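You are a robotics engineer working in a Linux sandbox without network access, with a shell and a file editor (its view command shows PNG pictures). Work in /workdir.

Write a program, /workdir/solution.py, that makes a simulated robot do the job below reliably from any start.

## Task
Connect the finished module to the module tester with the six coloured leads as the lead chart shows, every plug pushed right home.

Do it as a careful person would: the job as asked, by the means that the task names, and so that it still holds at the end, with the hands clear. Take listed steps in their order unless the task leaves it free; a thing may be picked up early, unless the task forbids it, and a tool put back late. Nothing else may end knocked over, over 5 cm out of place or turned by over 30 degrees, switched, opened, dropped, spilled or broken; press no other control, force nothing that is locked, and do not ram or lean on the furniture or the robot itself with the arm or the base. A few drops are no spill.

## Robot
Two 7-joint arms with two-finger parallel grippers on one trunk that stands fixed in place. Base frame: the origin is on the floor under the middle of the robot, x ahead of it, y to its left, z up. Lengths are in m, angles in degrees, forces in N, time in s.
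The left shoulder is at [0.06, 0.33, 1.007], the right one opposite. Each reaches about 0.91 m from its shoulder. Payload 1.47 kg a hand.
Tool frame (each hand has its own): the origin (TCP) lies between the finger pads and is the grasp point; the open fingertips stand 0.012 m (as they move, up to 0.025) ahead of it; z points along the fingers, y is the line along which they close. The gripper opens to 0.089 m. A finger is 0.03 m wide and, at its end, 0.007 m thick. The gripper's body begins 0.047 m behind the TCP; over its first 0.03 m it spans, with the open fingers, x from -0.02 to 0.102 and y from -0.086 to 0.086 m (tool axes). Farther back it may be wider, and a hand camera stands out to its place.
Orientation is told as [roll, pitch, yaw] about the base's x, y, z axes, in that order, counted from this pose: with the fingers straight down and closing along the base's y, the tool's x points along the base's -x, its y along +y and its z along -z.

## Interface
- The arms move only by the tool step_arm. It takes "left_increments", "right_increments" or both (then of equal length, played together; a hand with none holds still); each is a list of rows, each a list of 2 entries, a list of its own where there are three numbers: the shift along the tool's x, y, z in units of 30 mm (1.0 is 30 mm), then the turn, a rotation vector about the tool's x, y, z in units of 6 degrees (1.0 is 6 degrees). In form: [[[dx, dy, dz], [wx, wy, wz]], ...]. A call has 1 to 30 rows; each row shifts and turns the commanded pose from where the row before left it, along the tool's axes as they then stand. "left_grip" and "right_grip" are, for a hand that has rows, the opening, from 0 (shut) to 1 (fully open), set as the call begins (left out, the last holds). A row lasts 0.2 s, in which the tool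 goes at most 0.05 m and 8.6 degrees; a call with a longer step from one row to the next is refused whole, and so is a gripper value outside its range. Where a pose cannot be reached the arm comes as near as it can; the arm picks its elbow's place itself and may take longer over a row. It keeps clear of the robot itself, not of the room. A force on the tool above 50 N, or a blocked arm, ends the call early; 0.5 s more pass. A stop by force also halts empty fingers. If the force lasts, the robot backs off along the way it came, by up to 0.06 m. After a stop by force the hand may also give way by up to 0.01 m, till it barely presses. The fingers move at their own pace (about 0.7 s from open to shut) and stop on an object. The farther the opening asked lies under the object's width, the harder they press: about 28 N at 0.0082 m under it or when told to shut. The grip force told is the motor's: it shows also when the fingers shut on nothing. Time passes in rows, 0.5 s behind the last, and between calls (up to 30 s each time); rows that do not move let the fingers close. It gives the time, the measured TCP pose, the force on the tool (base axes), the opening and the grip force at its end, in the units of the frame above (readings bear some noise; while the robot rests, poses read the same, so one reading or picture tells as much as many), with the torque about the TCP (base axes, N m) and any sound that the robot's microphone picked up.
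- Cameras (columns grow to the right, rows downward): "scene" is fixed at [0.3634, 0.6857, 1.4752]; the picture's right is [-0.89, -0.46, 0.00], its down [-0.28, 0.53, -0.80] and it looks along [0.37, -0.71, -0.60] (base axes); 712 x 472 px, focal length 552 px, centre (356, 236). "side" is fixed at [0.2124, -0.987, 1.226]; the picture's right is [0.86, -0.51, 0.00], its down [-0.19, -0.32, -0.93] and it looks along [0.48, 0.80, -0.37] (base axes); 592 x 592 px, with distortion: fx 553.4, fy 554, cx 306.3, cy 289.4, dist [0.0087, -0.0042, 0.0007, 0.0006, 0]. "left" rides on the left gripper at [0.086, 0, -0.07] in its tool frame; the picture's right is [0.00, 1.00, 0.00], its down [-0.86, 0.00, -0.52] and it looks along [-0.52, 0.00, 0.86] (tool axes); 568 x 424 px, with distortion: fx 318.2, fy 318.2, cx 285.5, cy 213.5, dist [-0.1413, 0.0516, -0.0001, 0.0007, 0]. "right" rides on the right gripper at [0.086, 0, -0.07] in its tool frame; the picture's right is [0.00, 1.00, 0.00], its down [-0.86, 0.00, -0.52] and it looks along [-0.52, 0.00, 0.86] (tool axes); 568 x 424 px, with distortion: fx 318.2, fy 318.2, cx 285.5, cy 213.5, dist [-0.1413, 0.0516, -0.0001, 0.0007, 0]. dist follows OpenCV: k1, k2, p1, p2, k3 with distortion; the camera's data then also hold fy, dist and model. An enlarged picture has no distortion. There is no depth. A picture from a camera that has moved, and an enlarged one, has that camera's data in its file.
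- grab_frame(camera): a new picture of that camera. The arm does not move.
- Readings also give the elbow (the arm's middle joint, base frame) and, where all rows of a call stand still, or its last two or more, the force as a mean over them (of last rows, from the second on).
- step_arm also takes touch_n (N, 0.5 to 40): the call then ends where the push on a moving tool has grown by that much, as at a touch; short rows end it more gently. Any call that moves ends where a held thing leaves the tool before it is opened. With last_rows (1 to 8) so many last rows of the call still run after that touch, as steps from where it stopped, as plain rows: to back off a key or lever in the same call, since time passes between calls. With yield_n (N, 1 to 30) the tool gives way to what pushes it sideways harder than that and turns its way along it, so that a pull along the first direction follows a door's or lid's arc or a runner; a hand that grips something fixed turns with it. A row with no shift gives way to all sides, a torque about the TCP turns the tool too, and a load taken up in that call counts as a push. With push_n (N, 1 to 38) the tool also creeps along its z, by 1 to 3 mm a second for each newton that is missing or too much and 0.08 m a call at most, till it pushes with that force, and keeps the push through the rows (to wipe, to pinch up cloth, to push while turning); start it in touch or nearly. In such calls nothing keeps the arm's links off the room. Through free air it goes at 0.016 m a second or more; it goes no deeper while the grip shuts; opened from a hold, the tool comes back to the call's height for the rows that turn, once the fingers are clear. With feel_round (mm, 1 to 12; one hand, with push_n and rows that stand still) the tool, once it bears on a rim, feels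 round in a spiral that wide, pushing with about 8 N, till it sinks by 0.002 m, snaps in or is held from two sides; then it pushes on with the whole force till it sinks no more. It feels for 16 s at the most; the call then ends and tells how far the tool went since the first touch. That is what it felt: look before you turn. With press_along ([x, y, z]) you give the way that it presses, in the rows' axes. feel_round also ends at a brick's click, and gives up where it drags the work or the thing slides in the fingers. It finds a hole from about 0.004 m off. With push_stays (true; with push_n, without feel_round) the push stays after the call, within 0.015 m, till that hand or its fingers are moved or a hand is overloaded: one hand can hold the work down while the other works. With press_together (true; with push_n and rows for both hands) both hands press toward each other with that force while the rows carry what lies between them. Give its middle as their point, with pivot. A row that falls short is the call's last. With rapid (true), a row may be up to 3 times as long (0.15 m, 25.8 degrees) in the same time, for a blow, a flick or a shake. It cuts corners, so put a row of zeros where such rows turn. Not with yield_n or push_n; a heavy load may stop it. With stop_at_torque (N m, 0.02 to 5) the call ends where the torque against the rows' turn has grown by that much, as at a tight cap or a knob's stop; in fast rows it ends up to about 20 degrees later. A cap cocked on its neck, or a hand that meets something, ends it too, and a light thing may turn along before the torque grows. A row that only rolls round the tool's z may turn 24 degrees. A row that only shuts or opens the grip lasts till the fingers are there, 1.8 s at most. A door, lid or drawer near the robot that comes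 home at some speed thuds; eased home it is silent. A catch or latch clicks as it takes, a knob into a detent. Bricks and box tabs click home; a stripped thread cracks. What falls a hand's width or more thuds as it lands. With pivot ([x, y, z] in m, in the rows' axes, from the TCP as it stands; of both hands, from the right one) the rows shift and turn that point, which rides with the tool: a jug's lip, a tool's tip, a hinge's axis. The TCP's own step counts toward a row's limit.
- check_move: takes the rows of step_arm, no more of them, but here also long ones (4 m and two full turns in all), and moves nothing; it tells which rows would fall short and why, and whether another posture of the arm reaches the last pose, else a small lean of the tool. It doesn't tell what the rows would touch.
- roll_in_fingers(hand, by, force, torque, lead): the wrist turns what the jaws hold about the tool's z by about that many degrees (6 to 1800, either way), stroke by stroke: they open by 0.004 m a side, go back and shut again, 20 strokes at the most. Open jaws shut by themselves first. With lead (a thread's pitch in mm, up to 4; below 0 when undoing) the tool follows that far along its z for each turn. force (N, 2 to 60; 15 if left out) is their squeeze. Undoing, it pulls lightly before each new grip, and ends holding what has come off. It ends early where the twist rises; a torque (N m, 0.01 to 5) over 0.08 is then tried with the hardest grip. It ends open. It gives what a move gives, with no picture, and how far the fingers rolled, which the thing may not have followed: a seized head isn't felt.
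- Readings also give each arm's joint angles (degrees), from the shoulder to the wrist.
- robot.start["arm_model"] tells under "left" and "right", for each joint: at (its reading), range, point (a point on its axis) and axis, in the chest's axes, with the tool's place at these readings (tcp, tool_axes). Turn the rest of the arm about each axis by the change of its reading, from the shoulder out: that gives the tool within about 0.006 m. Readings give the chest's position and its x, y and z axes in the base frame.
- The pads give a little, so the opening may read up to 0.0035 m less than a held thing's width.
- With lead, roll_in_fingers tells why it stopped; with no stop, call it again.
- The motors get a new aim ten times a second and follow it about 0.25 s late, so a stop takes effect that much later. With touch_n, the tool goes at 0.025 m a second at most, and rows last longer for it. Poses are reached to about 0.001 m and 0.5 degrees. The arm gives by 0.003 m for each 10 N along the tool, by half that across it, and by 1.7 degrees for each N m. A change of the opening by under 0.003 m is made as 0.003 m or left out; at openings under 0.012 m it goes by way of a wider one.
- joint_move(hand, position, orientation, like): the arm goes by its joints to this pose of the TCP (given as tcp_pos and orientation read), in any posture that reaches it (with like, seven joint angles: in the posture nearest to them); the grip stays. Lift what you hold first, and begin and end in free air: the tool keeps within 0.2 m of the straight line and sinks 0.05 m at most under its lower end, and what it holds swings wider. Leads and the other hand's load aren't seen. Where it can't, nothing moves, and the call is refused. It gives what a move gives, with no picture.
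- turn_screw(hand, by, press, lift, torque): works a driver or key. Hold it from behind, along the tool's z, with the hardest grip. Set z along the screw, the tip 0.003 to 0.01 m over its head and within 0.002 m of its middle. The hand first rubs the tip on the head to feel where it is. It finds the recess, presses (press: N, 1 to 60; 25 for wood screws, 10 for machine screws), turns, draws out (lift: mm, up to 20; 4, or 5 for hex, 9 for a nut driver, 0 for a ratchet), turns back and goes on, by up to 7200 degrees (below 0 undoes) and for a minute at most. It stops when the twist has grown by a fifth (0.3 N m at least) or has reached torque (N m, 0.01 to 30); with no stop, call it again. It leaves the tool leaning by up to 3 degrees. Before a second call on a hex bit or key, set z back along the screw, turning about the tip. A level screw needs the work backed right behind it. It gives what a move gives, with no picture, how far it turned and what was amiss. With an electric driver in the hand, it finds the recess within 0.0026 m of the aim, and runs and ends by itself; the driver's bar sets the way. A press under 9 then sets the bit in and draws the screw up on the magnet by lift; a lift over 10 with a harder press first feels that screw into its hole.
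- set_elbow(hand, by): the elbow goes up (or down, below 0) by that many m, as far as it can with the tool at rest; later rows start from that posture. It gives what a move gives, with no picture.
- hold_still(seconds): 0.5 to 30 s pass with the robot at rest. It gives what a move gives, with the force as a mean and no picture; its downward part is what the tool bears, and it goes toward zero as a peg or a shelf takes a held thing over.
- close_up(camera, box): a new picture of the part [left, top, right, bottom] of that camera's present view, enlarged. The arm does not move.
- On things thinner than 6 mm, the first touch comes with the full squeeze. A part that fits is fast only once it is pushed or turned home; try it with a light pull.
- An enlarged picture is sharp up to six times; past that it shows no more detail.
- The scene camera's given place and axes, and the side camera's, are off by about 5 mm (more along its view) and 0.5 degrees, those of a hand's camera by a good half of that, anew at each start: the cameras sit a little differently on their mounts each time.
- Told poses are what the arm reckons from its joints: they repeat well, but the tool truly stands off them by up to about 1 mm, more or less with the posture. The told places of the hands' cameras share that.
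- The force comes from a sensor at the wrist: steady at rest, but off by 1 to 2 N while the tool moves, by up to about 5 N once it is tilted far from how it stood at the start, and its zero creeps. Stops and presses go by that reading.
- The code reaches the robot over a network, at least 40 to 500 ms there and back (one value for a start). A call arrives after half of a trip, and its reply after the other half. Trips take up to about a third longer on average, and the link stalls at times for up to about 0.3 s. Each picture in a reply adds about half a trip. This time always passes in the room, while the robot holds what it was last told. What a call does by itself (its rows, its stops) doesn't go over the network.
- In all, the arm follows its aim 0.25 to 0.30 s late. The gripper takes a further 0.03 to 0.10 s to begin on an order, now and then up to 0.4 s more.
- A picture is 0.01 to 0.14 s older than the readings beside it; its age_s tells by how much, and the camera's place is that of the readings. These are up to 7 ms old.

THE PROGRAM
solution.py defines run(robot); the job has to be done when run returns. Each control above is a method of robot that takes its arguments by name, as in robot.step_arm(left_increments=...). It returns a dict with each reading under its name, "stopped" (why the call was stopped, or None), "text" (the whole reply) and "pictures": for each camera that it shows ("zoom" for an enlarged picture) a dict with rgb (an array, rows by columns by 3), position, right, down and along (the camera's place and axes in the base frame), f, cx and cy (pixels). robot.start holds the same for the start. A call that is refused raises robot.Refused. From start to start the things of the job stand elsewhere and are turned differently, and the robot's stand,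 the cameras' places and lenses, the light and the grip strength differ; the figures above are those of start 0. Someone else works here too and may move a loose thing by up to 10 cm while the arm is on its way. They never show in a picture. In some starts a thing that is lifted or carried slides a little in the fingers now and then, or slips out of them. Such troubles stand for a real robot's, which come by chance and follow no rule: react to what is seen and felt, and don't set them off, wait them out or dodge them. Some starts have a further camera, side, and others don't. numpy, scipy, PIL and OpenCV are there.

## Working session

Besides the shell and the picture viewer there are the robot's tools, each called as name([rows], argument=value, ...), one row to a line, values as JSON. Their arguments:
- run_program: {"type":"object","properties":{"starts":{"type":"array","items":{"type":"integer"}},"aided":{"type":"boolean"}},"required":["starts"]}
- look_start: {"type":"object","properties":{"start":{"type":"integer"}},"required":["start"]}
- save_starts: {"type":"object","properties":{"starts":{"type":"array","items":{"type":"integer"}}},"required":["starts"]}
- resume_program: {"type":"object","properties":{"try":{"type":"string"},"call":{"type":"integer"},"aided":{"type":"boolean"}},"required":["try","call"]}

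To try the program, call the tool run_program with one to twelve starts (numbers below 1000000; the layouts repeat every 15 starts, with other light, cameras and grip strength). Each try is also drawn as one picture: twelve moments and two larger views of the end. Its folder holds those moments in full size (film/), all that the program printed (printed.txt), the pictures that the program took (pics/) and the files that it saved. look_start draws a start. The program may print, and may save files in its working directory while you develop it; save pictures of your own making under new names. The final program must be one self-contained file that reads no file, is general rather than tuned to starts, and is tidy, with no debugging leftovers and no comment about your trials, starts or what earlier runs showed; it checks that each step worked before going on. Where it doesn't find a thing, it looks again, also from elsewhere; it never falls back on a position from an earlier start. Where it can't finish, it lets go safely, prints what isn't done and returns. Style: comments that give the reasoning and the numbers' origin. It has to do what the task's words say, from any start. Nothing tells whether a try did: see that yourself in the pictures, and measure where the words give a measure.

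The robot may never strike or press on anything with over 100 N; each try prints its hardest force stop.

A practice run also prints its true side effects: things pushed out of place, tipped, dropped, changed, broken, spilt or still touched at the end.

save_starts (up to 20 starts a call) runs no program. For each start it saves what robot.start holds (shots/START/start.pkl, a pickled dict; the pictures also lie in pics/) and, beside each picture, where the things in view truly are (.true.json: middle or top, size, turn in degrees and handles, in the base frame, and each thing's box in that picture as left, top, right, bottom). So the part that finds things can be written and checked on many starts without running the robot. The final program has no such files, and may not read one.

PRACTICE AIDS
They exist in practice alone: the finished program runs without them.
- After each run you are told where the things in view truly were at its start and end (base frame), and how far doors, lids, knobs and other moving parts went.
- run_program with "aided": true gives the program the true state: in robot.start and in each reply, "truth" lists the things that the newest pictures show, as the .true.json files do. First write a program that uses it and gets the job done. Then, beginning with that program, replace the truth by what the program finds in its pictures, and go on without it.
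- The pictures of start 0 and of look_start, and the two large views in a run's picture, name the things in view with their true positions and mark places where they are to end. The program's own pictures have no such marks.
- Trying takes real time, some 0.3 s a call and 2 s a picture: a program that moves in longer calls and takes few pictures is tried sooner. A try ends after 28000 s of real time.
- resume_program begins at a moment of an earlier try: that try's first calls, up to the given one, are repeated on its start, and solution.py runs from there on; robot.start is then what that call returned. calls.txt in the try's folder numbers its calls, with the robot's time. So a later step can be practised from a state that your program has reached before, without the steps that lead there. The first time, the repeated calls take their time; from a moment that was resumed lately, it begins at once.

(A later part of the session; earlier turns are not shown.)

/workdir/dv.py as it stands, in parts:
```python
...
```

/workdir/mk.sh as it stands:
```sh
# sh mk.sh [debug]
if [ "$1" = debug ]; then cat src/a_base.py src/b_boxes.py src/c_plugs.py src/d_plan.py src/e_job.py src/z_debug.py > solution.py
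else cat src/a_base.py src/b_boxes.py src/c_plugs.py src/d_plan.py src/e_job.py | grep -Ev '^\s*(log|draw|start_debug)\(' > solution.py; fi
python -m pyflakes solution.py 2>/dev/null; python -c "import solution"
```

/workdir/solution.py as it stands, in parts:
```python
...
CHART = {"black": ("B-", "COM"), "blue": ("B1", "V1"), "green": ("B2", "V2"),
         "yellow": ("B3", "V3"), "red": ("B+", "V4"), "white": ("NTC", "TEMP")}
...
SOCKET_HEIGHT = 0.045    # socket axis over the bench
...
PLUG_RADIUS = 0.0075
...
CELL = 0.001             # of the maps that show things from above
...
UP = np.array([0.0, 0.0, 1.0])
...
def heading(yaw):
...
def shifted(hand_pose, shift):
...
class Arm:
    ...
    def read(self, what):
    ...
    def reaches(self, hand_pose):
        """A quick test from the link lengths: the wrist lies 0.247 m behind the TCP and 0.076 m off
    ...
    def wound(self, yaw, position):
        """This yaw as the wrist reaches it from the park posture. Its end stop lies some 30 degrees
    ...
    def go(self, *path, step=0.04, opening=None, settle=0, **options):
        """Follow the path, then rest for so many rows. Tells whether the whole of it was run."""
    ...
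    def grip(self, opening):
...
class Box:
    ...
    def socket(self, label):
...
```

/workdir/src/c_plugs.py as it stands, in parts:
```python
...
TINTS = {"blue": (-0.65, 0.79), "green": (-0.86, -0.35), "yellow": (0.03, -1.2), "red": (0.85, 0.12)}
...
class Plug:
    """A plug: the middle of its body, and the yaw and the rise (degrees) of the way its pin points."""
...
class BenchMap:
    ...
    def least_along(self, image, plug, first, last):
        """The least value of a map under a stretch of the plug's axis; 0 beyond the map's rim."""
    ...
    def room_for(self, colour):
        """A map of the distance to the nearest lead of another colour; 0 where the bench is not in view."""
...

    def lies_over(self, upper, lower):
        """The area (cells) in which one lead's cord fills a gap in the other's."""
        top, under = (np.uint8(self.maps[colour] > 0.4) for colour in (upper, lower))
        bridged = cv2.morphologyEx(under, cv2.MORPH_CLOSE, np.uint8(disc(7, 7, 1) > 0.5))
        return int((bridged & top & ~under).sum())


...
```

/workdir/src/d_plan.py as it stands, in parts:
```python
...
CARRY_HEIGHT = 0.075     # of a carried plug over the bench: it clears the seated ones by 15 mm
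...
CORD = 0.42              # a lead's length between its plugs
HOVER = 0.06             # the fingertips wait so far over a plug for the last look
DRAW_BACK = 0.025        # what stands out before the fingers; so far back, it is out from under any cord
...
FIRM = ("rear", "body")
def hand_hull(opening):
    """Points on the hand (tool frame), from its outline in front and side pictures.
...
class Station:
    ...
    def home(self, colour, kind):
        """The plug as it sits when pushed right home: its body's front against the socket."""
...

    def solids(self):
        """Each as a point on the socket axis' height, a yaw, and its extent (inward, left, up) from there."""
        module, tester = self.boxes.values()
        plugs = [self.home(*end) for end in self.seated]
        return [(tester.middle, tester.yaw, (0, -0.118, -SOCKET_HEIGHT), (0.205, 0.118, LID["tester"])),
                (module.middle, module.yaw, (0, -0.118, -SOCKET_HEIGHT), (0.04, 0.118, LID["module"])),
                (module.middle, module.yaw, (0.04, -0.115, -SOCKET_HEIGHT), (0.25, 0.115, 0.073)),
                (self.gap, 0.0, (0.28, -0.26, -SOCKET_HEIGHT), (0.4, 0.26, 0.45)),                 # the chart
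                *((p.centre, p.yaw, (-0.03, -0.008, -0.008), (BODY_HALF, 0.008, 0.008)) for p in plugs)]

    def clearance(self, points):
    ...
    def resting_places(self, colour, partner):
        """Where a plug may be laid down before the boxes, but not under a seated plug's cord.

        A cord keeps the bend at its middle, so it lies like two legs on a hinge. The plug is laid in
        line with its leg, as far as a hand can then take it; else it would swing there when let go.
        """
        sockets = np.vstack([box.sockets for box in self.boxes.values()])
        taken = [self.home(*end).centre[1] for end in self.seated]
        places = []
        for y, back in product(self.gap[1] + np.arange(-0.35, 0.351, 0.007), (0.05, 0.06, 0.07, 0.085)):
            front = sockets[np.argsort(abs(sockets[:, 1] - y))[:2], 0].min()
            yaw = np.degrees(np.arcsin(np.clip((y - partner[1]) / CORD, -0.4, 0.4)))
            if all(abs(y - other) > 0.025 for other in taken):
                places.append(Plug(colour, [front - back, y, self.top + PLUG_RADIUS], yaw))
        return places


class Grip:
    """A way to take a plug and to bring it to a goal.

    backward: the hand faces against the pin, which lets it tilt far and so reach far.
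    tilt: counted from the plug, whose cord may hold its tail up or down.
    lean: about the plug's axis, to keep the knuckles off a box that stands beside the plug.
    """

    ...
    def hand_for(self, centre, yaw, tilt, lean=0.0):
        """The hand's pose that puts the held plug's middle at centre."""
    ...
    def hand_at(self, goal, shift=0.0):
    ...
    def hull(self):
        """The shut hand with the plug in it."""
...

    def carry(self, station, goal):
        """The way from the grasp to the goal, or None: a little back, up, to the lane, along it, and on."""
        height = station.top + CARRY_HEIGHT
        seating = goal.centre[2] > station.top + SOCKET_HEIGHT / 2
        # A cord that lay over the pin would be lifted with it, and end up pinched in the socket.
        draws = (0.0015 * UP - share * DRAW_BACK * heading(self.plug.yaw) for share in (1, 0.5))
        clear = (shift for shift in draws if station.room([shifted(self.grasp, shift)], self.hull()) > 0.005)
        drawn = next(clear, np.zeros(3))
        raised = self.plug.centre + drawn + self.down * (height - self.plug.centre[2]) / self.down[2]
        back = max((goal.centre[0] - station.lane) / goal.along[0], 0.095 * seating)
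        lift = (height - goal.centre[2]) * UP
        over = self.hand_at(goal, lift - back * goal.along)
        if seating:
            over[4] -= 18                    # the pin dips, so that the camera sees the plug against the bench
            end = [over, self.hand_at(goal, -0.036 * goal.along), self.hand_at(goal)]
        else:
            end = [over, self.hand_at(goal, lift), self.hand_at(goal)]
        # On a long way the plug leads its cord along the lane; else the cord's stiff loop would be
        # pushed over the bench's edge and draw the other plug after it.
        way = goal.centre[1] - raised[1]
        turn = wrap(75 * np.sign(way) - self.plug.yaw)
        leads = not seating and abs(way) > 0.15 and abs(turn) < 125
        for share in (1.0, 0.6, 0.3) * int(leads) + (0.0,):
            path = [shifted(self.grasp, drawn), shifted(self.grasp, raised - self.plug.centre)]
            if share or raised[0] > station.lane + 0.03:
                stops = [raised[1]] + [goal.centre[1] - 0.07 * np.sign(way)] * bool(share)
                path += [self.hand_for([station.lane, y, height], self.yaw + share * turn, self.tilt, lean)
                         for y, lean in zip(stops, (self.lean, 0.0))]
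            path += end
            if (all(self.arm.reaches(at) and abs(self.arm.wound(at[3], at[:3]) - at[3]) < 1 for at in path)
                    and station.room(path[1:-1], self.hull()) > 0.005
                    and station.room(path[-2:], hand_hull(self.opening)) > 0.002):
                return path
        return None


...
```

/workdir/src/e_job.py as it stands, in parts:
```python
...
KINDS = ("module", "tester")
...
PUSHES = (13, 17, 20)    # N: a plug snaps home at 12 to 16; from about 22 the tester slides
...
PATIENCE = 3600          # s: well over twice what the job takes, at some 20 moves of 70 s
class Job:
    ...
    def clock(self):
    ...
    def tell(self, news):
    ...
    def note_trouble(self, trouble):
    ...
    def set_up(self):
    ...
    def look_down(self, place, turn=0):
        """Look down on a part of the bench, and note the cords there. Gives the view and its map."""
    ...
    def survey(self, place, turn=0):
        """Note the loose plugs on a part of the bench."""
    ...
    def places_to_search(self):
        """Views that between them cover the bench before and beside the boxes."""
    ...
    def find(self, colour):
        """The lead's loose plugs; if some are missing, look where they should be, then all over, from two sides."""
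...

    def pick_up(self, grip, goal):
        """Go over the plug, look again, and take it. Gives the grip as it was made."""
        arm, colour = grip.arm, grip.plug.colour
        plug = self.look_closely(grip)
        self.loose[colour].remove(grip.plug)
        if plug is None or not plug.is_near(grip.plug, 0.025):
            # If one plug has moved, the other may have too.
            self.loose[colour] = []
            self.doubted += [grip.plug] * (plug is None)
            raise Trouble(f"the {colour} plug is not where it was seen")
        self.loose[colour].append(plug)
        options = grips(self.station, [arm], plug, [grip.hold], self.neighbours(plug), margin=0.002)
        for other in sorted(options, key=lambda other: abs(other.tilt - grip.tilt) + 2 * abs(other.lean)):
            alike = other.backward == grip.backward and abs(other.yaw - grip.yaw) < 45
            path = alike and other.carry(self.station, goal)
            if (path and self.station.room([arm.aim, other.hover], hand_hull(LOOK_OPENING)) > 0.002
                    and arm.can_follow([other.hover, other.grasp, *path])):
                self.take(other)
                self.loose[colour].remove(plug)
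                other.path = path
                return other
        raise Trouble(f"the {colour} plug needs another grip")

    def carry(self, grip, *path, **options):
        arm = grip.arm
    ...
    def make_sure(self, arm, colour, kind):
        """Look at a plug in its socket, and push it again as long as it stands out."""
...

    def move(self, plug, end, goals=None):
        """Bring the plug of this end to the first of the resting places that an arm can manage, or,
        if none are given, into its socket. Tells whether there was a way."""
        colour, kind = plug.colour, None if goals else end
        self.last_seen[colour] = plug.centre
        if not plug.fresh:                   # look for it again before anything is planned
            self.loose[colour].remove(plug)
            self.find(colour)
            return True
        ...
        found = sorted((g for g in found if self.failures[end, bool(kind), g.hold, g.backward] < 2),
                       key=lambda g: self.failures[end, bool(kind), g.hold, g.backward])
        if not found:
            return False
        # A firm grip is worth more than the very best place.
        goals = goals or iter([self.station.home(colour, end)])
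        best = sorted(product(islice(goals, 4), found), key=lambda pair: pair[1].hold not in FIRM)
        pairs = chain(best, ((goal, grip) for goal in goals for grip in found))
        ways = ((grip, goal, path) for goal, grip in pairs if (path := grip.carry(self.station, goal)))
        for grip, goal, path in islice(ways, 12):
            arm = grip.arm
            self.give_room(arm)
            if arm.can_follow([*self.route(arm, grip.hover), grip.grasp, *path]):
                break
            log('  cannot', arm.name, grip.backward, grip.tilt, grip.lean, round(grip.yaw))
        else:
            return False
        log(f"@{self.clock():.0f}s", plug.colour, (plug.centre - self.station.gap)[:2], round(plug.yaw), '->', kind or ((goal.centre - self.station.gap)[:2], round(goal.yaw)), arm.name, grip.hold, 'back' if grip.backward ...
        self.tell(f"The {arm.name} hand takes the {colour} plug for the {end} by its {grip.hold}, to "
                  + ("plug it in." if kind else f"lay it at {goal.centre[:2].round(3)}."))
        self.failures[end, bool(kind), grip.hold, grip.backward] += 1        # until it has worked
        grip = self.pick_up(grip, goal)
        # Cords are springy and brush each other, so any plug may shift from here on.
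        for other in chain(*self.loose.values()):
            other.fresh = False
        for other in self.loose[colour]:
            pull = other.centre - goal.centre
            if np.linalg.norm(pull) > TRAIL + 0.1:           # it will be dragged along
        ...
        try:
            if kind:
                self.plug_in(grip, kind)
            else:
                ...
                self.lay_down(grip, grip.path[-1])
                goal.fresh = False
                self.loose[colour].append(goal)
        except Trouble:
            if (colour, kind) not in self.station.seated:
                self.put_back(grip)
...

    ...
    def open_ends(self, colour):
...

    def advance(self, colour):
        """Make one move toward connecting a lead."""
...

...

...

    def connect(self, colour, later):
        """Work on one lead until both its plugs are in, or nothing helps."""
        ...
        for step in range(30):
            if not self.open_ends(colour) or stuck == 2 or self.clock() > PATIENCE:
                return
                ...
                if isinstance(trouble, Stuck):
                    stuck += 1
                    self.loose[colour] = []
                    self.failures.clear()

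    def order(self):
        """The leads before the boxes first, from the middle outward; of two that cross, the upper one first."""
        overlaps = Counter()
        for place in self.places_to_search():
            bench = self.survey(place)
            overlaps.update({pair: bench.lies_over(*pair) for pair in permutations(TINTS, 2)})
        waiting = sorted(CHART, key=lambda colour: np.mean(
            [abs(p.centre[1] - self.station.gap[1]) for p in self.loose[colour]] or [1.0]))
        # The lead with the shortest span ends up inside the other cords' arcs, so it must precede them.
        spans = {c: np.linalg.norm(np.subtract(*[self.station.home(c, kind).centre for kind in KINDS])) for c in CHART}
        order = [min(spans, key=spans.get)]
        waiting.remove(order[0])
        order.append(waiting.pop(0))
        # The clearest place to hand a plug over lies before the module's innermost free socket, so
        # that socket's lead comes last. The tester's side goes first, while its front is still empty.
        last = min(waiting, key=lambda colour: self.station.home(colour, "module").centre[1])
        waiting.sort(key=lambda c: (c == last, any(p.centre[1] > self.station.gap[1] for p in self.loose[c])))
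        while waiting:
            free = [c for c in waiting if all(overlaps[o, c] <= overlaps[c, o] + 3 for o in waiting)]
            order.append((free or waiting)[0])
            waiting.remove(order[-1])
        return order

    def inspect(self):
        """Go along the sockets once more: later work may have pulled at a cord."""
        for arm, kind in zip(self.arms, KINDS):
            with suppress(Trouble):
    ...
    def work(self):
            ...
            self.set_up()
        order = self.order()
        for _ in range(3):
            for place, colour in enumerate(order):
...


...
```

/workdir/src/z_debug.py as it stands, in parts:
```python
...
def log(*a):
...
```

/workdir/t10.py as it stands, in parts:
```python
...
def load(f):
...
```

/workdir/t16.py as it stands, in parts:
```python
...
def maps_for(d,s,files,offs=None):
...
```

View /workdir/v/m.png

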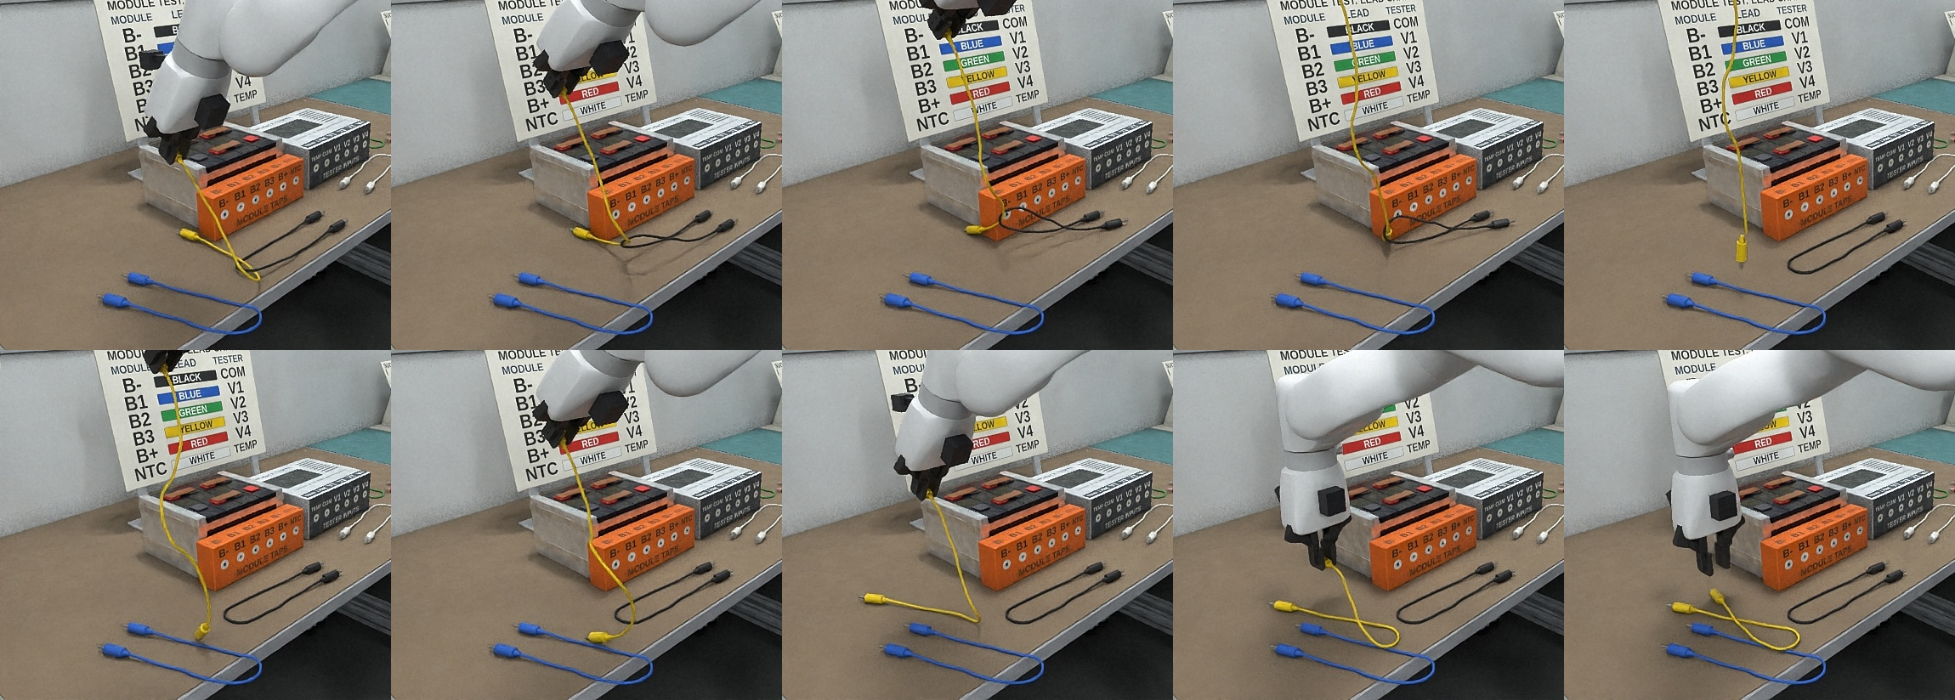

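```bash
cd /workdir && python - <<'E'
import re
def sub(f,a,b):
    s=open(f).read(); assert s.count(a)==1,(f,a,s.count(a)); open(f,'w').write(s.replace(a,b))
D='src/d_plan.py'; J='src/e_job.py'; C='src/c_plugs.py'
sub(D,'''HOVER = 0.06 ''','''HOIST_HEIGHT = 0.54      # a lead hangs 0.47 m down from the held plug, so it then clears the other cords
HOVER = 0.06 ''')
sub(D,'''        return places


class Grip:''','''        return places

    def side_places(self, colour, side):
        """Where a whole lead may be laid beside the boxes, with room for the hand between it and the box."""
        corner = self.boxes["module"].sockets[0] if side > 0 else self.boxes["tester"].sockets[-1]
        return [Plug(colour, [corner[0] + ahead, corner[1] + side * out, self.top + PLUG_RADIUS], 0)
                for ahead, out in product(np.arange(0.02, 0.121, 0.02), np.arange(0.1, 0.161, 0.015))]


class Grip:''')
sub(D,'''    def carry(self, station, goal):
        """The way from the grasp to the goal, or None: a little back, up, to the lane, along it, and on."""
        height = station.top + CARRY_HEIGHT
        seating = goal.centre[2] > station.top + SOCKET_HEIGHT / 2
        # A cord that lay over the pin would be lifted with it, and end up pinched in the socket.
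        draws = (0.0015 * UP - share * DRAW_BACK * heading(self.plug.yaw) for share in (1, 0.5))
        clear = (shift for shift in draws if station.room([shifted(self.grasp, shift)], self.hull()) > 0.005)
        drawn = next(clear, np.zeros(3))
        raised = self.plug.centre + drawn + self.down * (height - self.plug.centre[2]) / self.down[2]
''','''    def lift_off(self, station):
        """How every way begins: a little back, then up. Gives those two poses, and where the plug then is."""
        # A cord that lay over the pin would be lifted with it, and end up pinched in the socket.
        draws = (0.0015 * UP - share * DRAW_BACK * heading(self.plug.yaw) for share in (1, 0.5))
        clear = (shift for shift in draws if station.room([shifted(self.grasp, shift)], self.hull()) > 0.005)
        drawn = next(clear, np.zeros(3))
        raised = drawn + self.down * (station.top + CARRY_HEIGHT - self.plug.centre[2]) / self.down[2]
        return [shifted(self.grasp, drawn), shifted(self.grasp, raised)], self.plug.centre + raised

    def is_open(self, station, path):
        """Whether a way is in reach and clear of the solids."""
        return (all(self.arm.reaches(at) and abs(self.arm.wound(at[3], at[:3]) - at[3]) < 1 for at in path)
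                and station.room(path[1:-1], self.hull()) > 0.005
                and station.room(path[-2:], hand_hull(self.opening)) > 0.002)

    def carry(self, station, goal):
        """The low way from the grasp to the goal, or None: to the lane, along it, and on."""
        height = station.top + CARRY_HEIGHT
        seating = station.is_in_socket(goal)
        start, raised = self.lift_off(station)
''')
sub(D,'''            path = [shifted(self.grasp, drawn), shifted(self.grasp, raised - self.plug.centre)]
''','''            path = list(start)
''')
sub(D,'''            path += end
            if (all(self.arm.reaches(at) and abs(self.arm.wound(at[3], at[:3]) - at[3]) < 1 for at in path)
                    and station.room(path[1:-1], self.hull()) > 0.005
                    and station.room(path[-2:], hand_hull(self.opening)) > 0.002):
                return path
        return None
''','''            if self.is_open(station, path + end):
                return path + end
        return None

    def hoist(self, station, goal):
        """The high way to the goal, or None: so far up that the whole lead hangs free, across, and down.

        The hand tilts as it rises, for reach and so that the cord leaves the plug downward. The cord
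        folds at its middle as it comes down, which pushes the lower plug some 0.1 m forward.
        """
        start, raised = self.lift_off(station)
        down, sign = self.hand_at(goal), -1 if self.backward else 1
        x, y, _ = goal.centre
        stops = ((station.lane + 0.03, raised[1], 0.2, 30), (station.lane + 0.03, raised[1], HOIST_HEIGHT, 55),
                 (x - 0.1, y, HOIST_HEIGHT, 55), (x - 0.08, y, 0.3, 45), (x, y, 0.2, max(30, sign * self.tilt)))
        aloft = [self.hand_for([*place, station.top + height], down[3], sign * tilt) for *place, height, tilt in stops]
        path = [*start, *aloft, shifted(down, (CARRY_HEIGHT - PLUG_RADIUS) * UP), down]
        return path if self.hold in FIRM and self.is_open(station, path) else None
''')
sub(D,'''    def solids(self):''','''    def is_in_socket(self, plug):
        return plug.centre[2] > self.top + SOCKET_HEIGHT - PLUG_RADIUS

    def solids(self):''')
sub(C,'''    def lies_over(self, upper, lower):''','''    def crosses(self, colour, plugs):
        """The area (cells) of one lead's colour within the loop of another, which has not been moved yet.

        Such a loop reaches 0.22 m back from its two plugs.
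        """
        corners = np.array([plug.centre - back * plug.along for plug in plugs for back in (0, 0.22)])
        loop = np.zeros(self.seen.shape, np.uint8)
        cv2.fillConvexPoly(loop, cv2.convexHull(np.int32((corners - self.points[0, 0])[:, 1::-1] / CELL)), 1)
        return int((cv2.dilate(loop, np.ones((9, 9), np.uint8)) & (self.maps[colour] > 0.4)).sum())

    def lies_over(self, upper, lower):''')
sub(J,'def pick_up(self, grip, goal):','def pick_up(self, grip, goal, way):')
sub(J,'path = alike and other.carry(self.station, goal)','path = alike and way(other, self.station, goal)')
sub(J,'''                other.path = path
                return other''','''                other.path = path
                if self.station.is_in_socket(plug):          # it comes out at 9 to 15 N
                    arm.go(path[0], step=0.002, touch_n=PUSHES[-1])
                    arm.strained = True
                return other''')
sub(J,'def move(self, plug, end, goals=None):','def move(self, plug, end, goals=None, way=Grip.carry):')
sub(J,'(path := grip.carry(self.station, goal)))','(path := way(grip, self.station, goal)))')
sub(J,'grip = self.pick_up(grip, goal)','grip = self.pick_up(grip, goal, way)')
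sub(J,'''                goal.fresh = False
                self.loose[colour].append(goal)
''','''                goal.fresh = False
                self.loose[colour].append(goal)
                self.last_seen[colour] = goal.centre
''')
sub(J,'''    def advance(self, colour):''','''    def hoist(self, plug, end):
        """Lift a lead by this plug until it hangs free, which draws it out from among the others, and
        lay it beside the boxes. Tells whether there was a way."""
        places = self.station.side_places(plug.colour, np.sign(plug.centre[1] - self.station.gap[1]))
        self.look_down(np.mean([place.centre for place in places], axis=0) - (0.07, 0, 0))
        room = self.cords.room_for(plug.colour)

        def worth(place):
            """The room along the lead as it will lie; it counts most near the plugs."""
            return sum(min(self.cords.least_along(room, place, -back, 0.04 - back), 0.06 - 0.2 * back)
                       for back in (0, 0, 0.04, 0.08, 0.12, 0.16, 0.2))

        self.tell(f"Lifting the {plug.colour} lead clear of the others.")
        plug.fresh = True                    # the close look will tell
        moved = self.move(plug, end, iter(sorted(places, key=worth, reverse=True)), Grip.hoist)
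        if moved:
            self.loose[plug.colour] = []
        return moved

    def start_over(self, colour):
        """When a plug is caught out of reach or out of sight: hoist the lead by the other, from its socket if need be."""
        if any(self.hoist(plug, self.open_ends(colour)[0]) for plug in list(self.loose[colour])):
            return
        for arm, kind in zip(self.arms, KINDS):
            if (colour, kind) in self.station.seated:
                self.station.seated.remove((colour, kind))
                self.done.pop((colour, kind), None)
                self.loose[colour] = [self.station.home(colour, kind)]
                with suppress(Trouble):
                    if self.hoist(self.loose[colour][0], kind):
                        return
                self.loose[colour] = []
                self.make_sure(arm, colour, kind)

    def advance(self, colour):''')
sub(J,'''            if not self.open_ends(colour) or stuck == 2 or self.clock() > PATIENCE:''','''            if not self.open_ends(colour) or stuck == 4 or self.clock() > PATIENCE:''')
sub(J,'''                    stuck += 1
                    self.loose[colour] = []
                    self.failures.clear()

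    def order(self):
        """The leads before the boxes first, from the middle outward; of two that cross, the upper one first."""
        overlaps = Counter()
        for place in self.places_to_search():
            bench = self.survey(place)
            overlaps.update({pair: bench.lies_over(*pair) for pair in permutations(TINTS, 2)})
''','''                    stuck += 1
                    self.failures.clear()
                    if stuck == 2:
                        with suppress(Trouble):
                            self.start_over(colour)
                    self.loose[colour] = []

    def untangle(self, benches):
        """A lead beside a box may be woven into one before it, and would be drawn along with it; once
        hoisted, it merely lies on top. Tells whether there was such a lead."""
        woven = []
        for front in sorted(set(CHART) - set(TINTS)):
            if len(self.loose[front]) == 2:
                areas = {c: max(bench.crosses(c, self.loose[front]) for bench in benches) for c in TINTS}
                log('  crossing', front, areas)
                woven += [max(areas, key=areas.get)] * (max(areas.values()) > 40)      # 10 mm of cord
        for colour in woven:
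            for _ in range(3):
                try:
                    plugs = sorted(self.find(colour), key=lambda plug: -self.station.clearance(plug.centre))
                    any(self.hoist(plug, kind) for plug, kind in zip(plugs, KINDS))
                    break
                except Trouble as trouble:
                    self.note_trouble(trouble)
        return bool(woven)

    def order(self, benches):
        """The leads before the boxes first, from the middle outward; of two that cross, the upper one first."""
        overlaps = {pair: sum(bench.lies_over(*pair) for bench in benches) for pair in permutations(TINTS, 2)}
''')
sub(J,'''all(overlaps[o, c] <= overlaps[c, o] + 3 for o in waiting)''','''all(overlaps.get((o, c), 0) <= overlaps.get((c, o), 0) + 3 for o in waiting)''')
sub(J,'''        order = self.order()
''','''        benches = [self.survey(place) for place in self.places_to_search()]
        if self.untangle(benches):
            benches = [self.survey(place) for place in self.places_to_search()]
        order = self.order(benches)
        log('@0s order', order)
''')
sub(J,'''        overlaps = {pair: sum(bench.lies_over(*pair) for bench in benches) for pair in permutations(TINTS, 2)}
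''','''        overlaps = Counter({pair: sum(bench.lies_over(*pair) for bench in benches) for pair in permutations(TINTS, 2)})
''')
sub(J,'''all(overlaps.get((o, c), 0) <= overlaps.get((c, o), 0) + 3 for o in waiting)''','''all(overlaps[o, c] <= overlaps[c, o] + 3 for o in waiting)''')
E
sh mk.sh; awk 'length>120' solution.py
cat > t17.py <<'E'
# offline: crossing areas and hoist plans per layout
from dv import *
import solution as S, t16
globals().update({k:getattr(S,k) for k in dir(S) if not k.startswith('__')})
for k in ('BenchMap','View','Station','Box'): setattr(t16,k,getattr(S,k))
class R: start=pickle.load(open('shots/0/start.pkl','rb'))
L=pickle.load(open('layouts.pkl','rb'))
class Stop(Exception): pass
for s in range(15):
    d=[x for x in (f'runs/007_start{s}',f'runs/006_start{s}') if os.path.exists(x+'/cal.pkl')][0]
    offs=pickle.load(open(d+'/cal.pkl','rb'))[1]
    st,ms=t16.maps_for(d,s,[f for h in ('left','right') for f in sorted(glob.glob(f'{d}/pics/*{h}.png'))[-3:]],offs)
    job=Job(R); job.station=st; job.loose={k:[Plug(k,*p) for p in ps] for k,ps in L[s][1].items()}
    out=[]
    for f in ('black','white'):
        if len(job.loose[f])<2: out.append(f+' ?'); continue
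        ar={c:max(m.crosses(c,job.loose[f]) for _,_,m in ms) for c in TINTS}; out.append(f'{f} {({k:v for k,v in ar.items() if v})}')
    for c,side in (('yellow',1),('green',-1)):
        job.cords=max((m for sd,v,m in ms if sd==side),key=lambda m:m.seen[60:330,100:300].sum())
        job.look_down=lambda *a:None; job.give_room=lambda *a:None; job.tell=lambda *a:None
        for a in job.arms: a.can_follow=lambda p:True
        def pick(g,goal,way): out.append(f"{c} {(g.plug.centre-st.gap)[:2].round(2)} {g.arm.name[0]}{g.hold}{'B' if g.backward else 'F'}{g.tilt}/{g.lean}->{(goal.centre-st.gap)[:2].round(2)} x={goal.centre[0]:.2f}"); raise Stop
        job.pick_up=pick; job.failures.clear()
        try:
            plugs = sorted(job.loose[c], key=lambda plug: -st.clearance(plug.centre))
            any(job.hoist(plug, kind) for plug, kind in zip(plugs, KINDS)); out.append(c+' NONE')
        except Stop: pass
    print(s,' | '.join(out))
E
python t17.py
```

```text
        """When a plug is caught out of reach or out of sight: hoist the lead by the other, from its socket if need be."""
0 black {} | white {'green': 258} | yellow [0.05 0.37] lbodyB0/0->[0.02 0.33] x=0.71 | green [ 0.04 -0.34] rbodyB0/0->[ 0.02 -0.33] x=0.71
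1 black {} | white {} | yellow [0.1  0.39] lbodyB-10/0->[0.03 0.33] x=0.73 | green [ 0.14 -0.35] rbodyB-20/0->[ 0.1  -0.33] x=0.80
2 black {} | white {'green': 724, 'red': 96} | yellow [0.11 0.36] lbodyB-10/0->[0.03 0.33] x=0.71 | green [ 0.11 -0.34] rbodyB-10/0->[ 0.12 -0.36] x=0.80
3 black {'yellow': 789} | white {} | yellow [0.08 0.35] lbodyB0/0->[0.04 0.33] x=0.70 | green [ 0.12 -0.34] rbodyB-10/0->[ 0.06 -0.33] x=0.72
4 black {} | white {} | yellow [0.12 0.38] lbodyB-10/0->[0.11 0.33] x=0.79 | green [ 0.15 -0.37] rbodyB-20/0->[ 0.09 -0.35] x=0.77
5 black {} | white {'green': 912, 'red': 337} | yellow [0.06 0.36] lbodyB0/0->[0.05 0.32] x=0.76 | green [ 0.01 -0.38] rbodyB-10/0->[ 0.1  -0.34] x=0.80
6 black {} | white {} | yellow [0.05 0.38] lbodyB0/0->[0.04 0.33] x=0.74 | green [ 0.11 -0.35] rbodyB-20/0->[ 0.01 -0.33] x=0.71
7 black {'yellow': 354} | white {'green': 637} | yellow [-0.    0.37] lbodyB0/0->[0.01 0.39] x=0.69 | green [ 0.09 -0.35] rbodyB-10/0->[ 0.12 -0.33] x=0.80
8 black {'yellow': 338} | white {} | yellow [0.03 0.34] lbodyB0/0->[0.07 0.33] x=0.74 | green [ 0.25 -0.34] rbodyB-50/0->[ 0.11 -0.34] x=0.78
9 black {} | white {'green': 805} | yellow [0.19 0.38] lbodyB-40/0->[0.03 0.32] x=0.71 | green [-0.02 -0.34] rbodyB0/0->[ 0.03 -0.32] x=0.71
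10 black {} | white {} | yellow [0.19 0.35] lbodyB-30/0->[0.02 0.32] x=0.70 | green [ 0.14 -0.36] rbodyB-20/0->[ 0.11 -0.32] x=0.79
11 black {} | white {} | yellow [0.16 0.35] lbodyB-20/0->[0.13 0.33] x=0.81 | green [ 0.   -0.34] rbodyB-10/0->[ 0.01 -0.39] x=0.68
12 black {} | white {} | yellow [-0.    0.37] lbodyB0/0->[0.03 0.33] x=0.71 | green [ 0.17 -0.37] rbodyB-30/0->[ 0.01 -0.33] x=0.69
13 black {'yellow': 17} | white {} | yellow [-0.02  0.36] lbodyB0/0->[0.01 0.33] x=0.70 | green [ 0.08 -0.34] rbodyB-10/0->[ 0.02 -0.35] x=0.71
14 black {'yellow': 484} | white {} | yellow [0.11 0.36] lbodyB-10/0->[0.02 0.34] x=0.69 | green [ 0.21 -0.38] rbodyB-30/0->[ 0.03 -0.34] x=0.70
```

```bash
cd /workdir && python - <<'E'
def sub(f,a,b):
    s=open(f).read(); assert s.count(a)==1,(f,a,s.count(a)); open(f,'w').write(s.replace(a,b))
sub('src/e_job.py','"""When a plug is caught out of reach or out of sight: hoist the lead by the other, from its socket if need be."""','"""When a plug is caught out of reach or sight: hoist the lead by the other, from its socket if need be."""')
E
cat > src/x_rec.py <<'E'


def work(self):
    robot = self.arms[0].robot
    def shot(name):
        cv2.imwrite(f'h_{name}.jpg', robot.grab_frame(camera='scene')['pictures']['scene']['rgb'][..., ::-1])
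    self.set_up()
    benches = [self.survey(place) for place in self.places_to_search()]
    if self.untangle(benches):
        benches = [self.survey(place) for place in self.places_to_search()]
    order = self.order(benches)
    log('@0s order', order)
    self.connect('white', order[1:])
    self.look_down(self.places_to_search()[4])
    self.look_down(self.places_to_search()[3])
    kinds = [k for k in KINDS if ('black', k) in self.station.seated]
    if not kinds:
        while len(self.open_ends('black')) == 2:
            try: self.advance('black')
            except Trouble as t: self.note_trouble(t)
    self.look_down(self.places_to_search()[0])
    self.loose['black'] = []
    self.start_over('black')
    self.find('black')
    self.look_down(self.places_to_search()[0])
Job.work = work
E
sh mk.sh debug; cat src/x_rec.py >> solution.py; python -c "import solution"
```

```text
(no output)
```

run_program(starts=[1007], aided=true)

```text
start 1007: the program ran to its end; ended at 789 s after 332 calls; force stops 0; side effects: none; picture: runs/020_start1007/film.png
truly, at the start (base frame, m): black test lead middle [0.567, 0.15, 0.743]; black test plug middle [0.586, 0.023, 0.747], turned 176.0 degrees; black test plug middle [0.53, 0.027, 0.747], turned 176.0 degrees; blue test lead middle [0.766, 0.391, 0.743]; blue test plug middle [0.889, 0.356, 0.747], turned -119.0 degrees; blue test plug middle [0.862, 0.306, 0.747], turned -119.0 degrees; green test lead middle [0.679, -0.333, 0.745]; green test plug middle [0.809, -0.325, 0.747], turned -102.0 degrees; green test plug middle [0.796, -0.38, 0.747], turned -103.0 degrees; yellow test lead middle [0.661, 0.316, 0.743]; yellow test plug middle [0.79, 0.319, 0.747], turned -102.0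 degrees; yellow test plug middle [0.778, 0.264, 0.747], turned -102.0 degrees; red test lead middle [0.575, -0.378, 0.743]; red test plug middle [0.697, -0.417, 0.747], turned -120.0 degrees; red test plug middle [0.669, -0.465, 0.747], turned -120.0 degrees; white test lead middle [0.648, -0.312, 0.744]
truly, at the end (base frame, m): black test lead middle [0.566, 0.308, 0.746]; black test plug middle [0.677, 0.315, 0.748], turned 105.0 degrees; black test plug middle [0.627, 0.191, 0.748], turned 24.0 degrees; blue test lead middle [0.766, 0.391, 0.743]; blue test plug middle [0.889, 0.356, 0.747], turned -119.0 degrees; blue test plug middle [0.862, 0.306, 0.747], turned -119.0 degrees; green test lead middle [0.547, -0.176, 0.743]; green test plug middle [0.645, -0.255, 0.748], turned -148.0 degrees; green test plug middle [0.606, -0.293, 0.748], turned -134.0 degrees; yellow test lead middle [0.661, 0.316, 0.743]; yellow test plug middle [0.79, 0.319, 0.747], turned -102.0 degrees; yellow test plug middle [0.778, 0.264, 0.747], turned -102.0 degrees; red test lead middle [0.575, -0.379, 0.743]; red test plug middle [0.697, -0.418, 0.748], turned -120.0 degrees; red test plug middle [0.669, -0.465, 0.747], turned -120.0 degrees; white test lead middle [0.559, -0.072, 0.758]
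  109 s  The left hand takes the black plug for the module by its body, to lay it at [0.581 0.145].
  161 s  The left hand takes the black plug for the module by its rear, to plug it in.
  231 s  The left hand takes the black plug for the tester by its body, to lay it at [0.582 0.082].
  290 s  The right hand takes the white plug for the module by its body, to lay it at [ 0.634 -0.114].
  445 s  The right hand takes the white plug for the module by its body, to lay it at [ 0.586 -0.051].
  502 s  The right hand takes the white plug for the module by its rear, to plug it in.
  572 s  The module has slid by 5 mm.
  594 s  The right hand takes the white plug for the tester by its rear, to plug it in.
  688 s  Lifting the black lead clear of the others.
  688 s  The left hand takes the black plug for the module by its rear, to lay it at [0.67  0.319].
  789 s  Not done: black in B-, black in COM, blue in B1, blue in V1, green in B2, green in V2, yellow in B3, yellow in V3, red in B+, red in V4.
```

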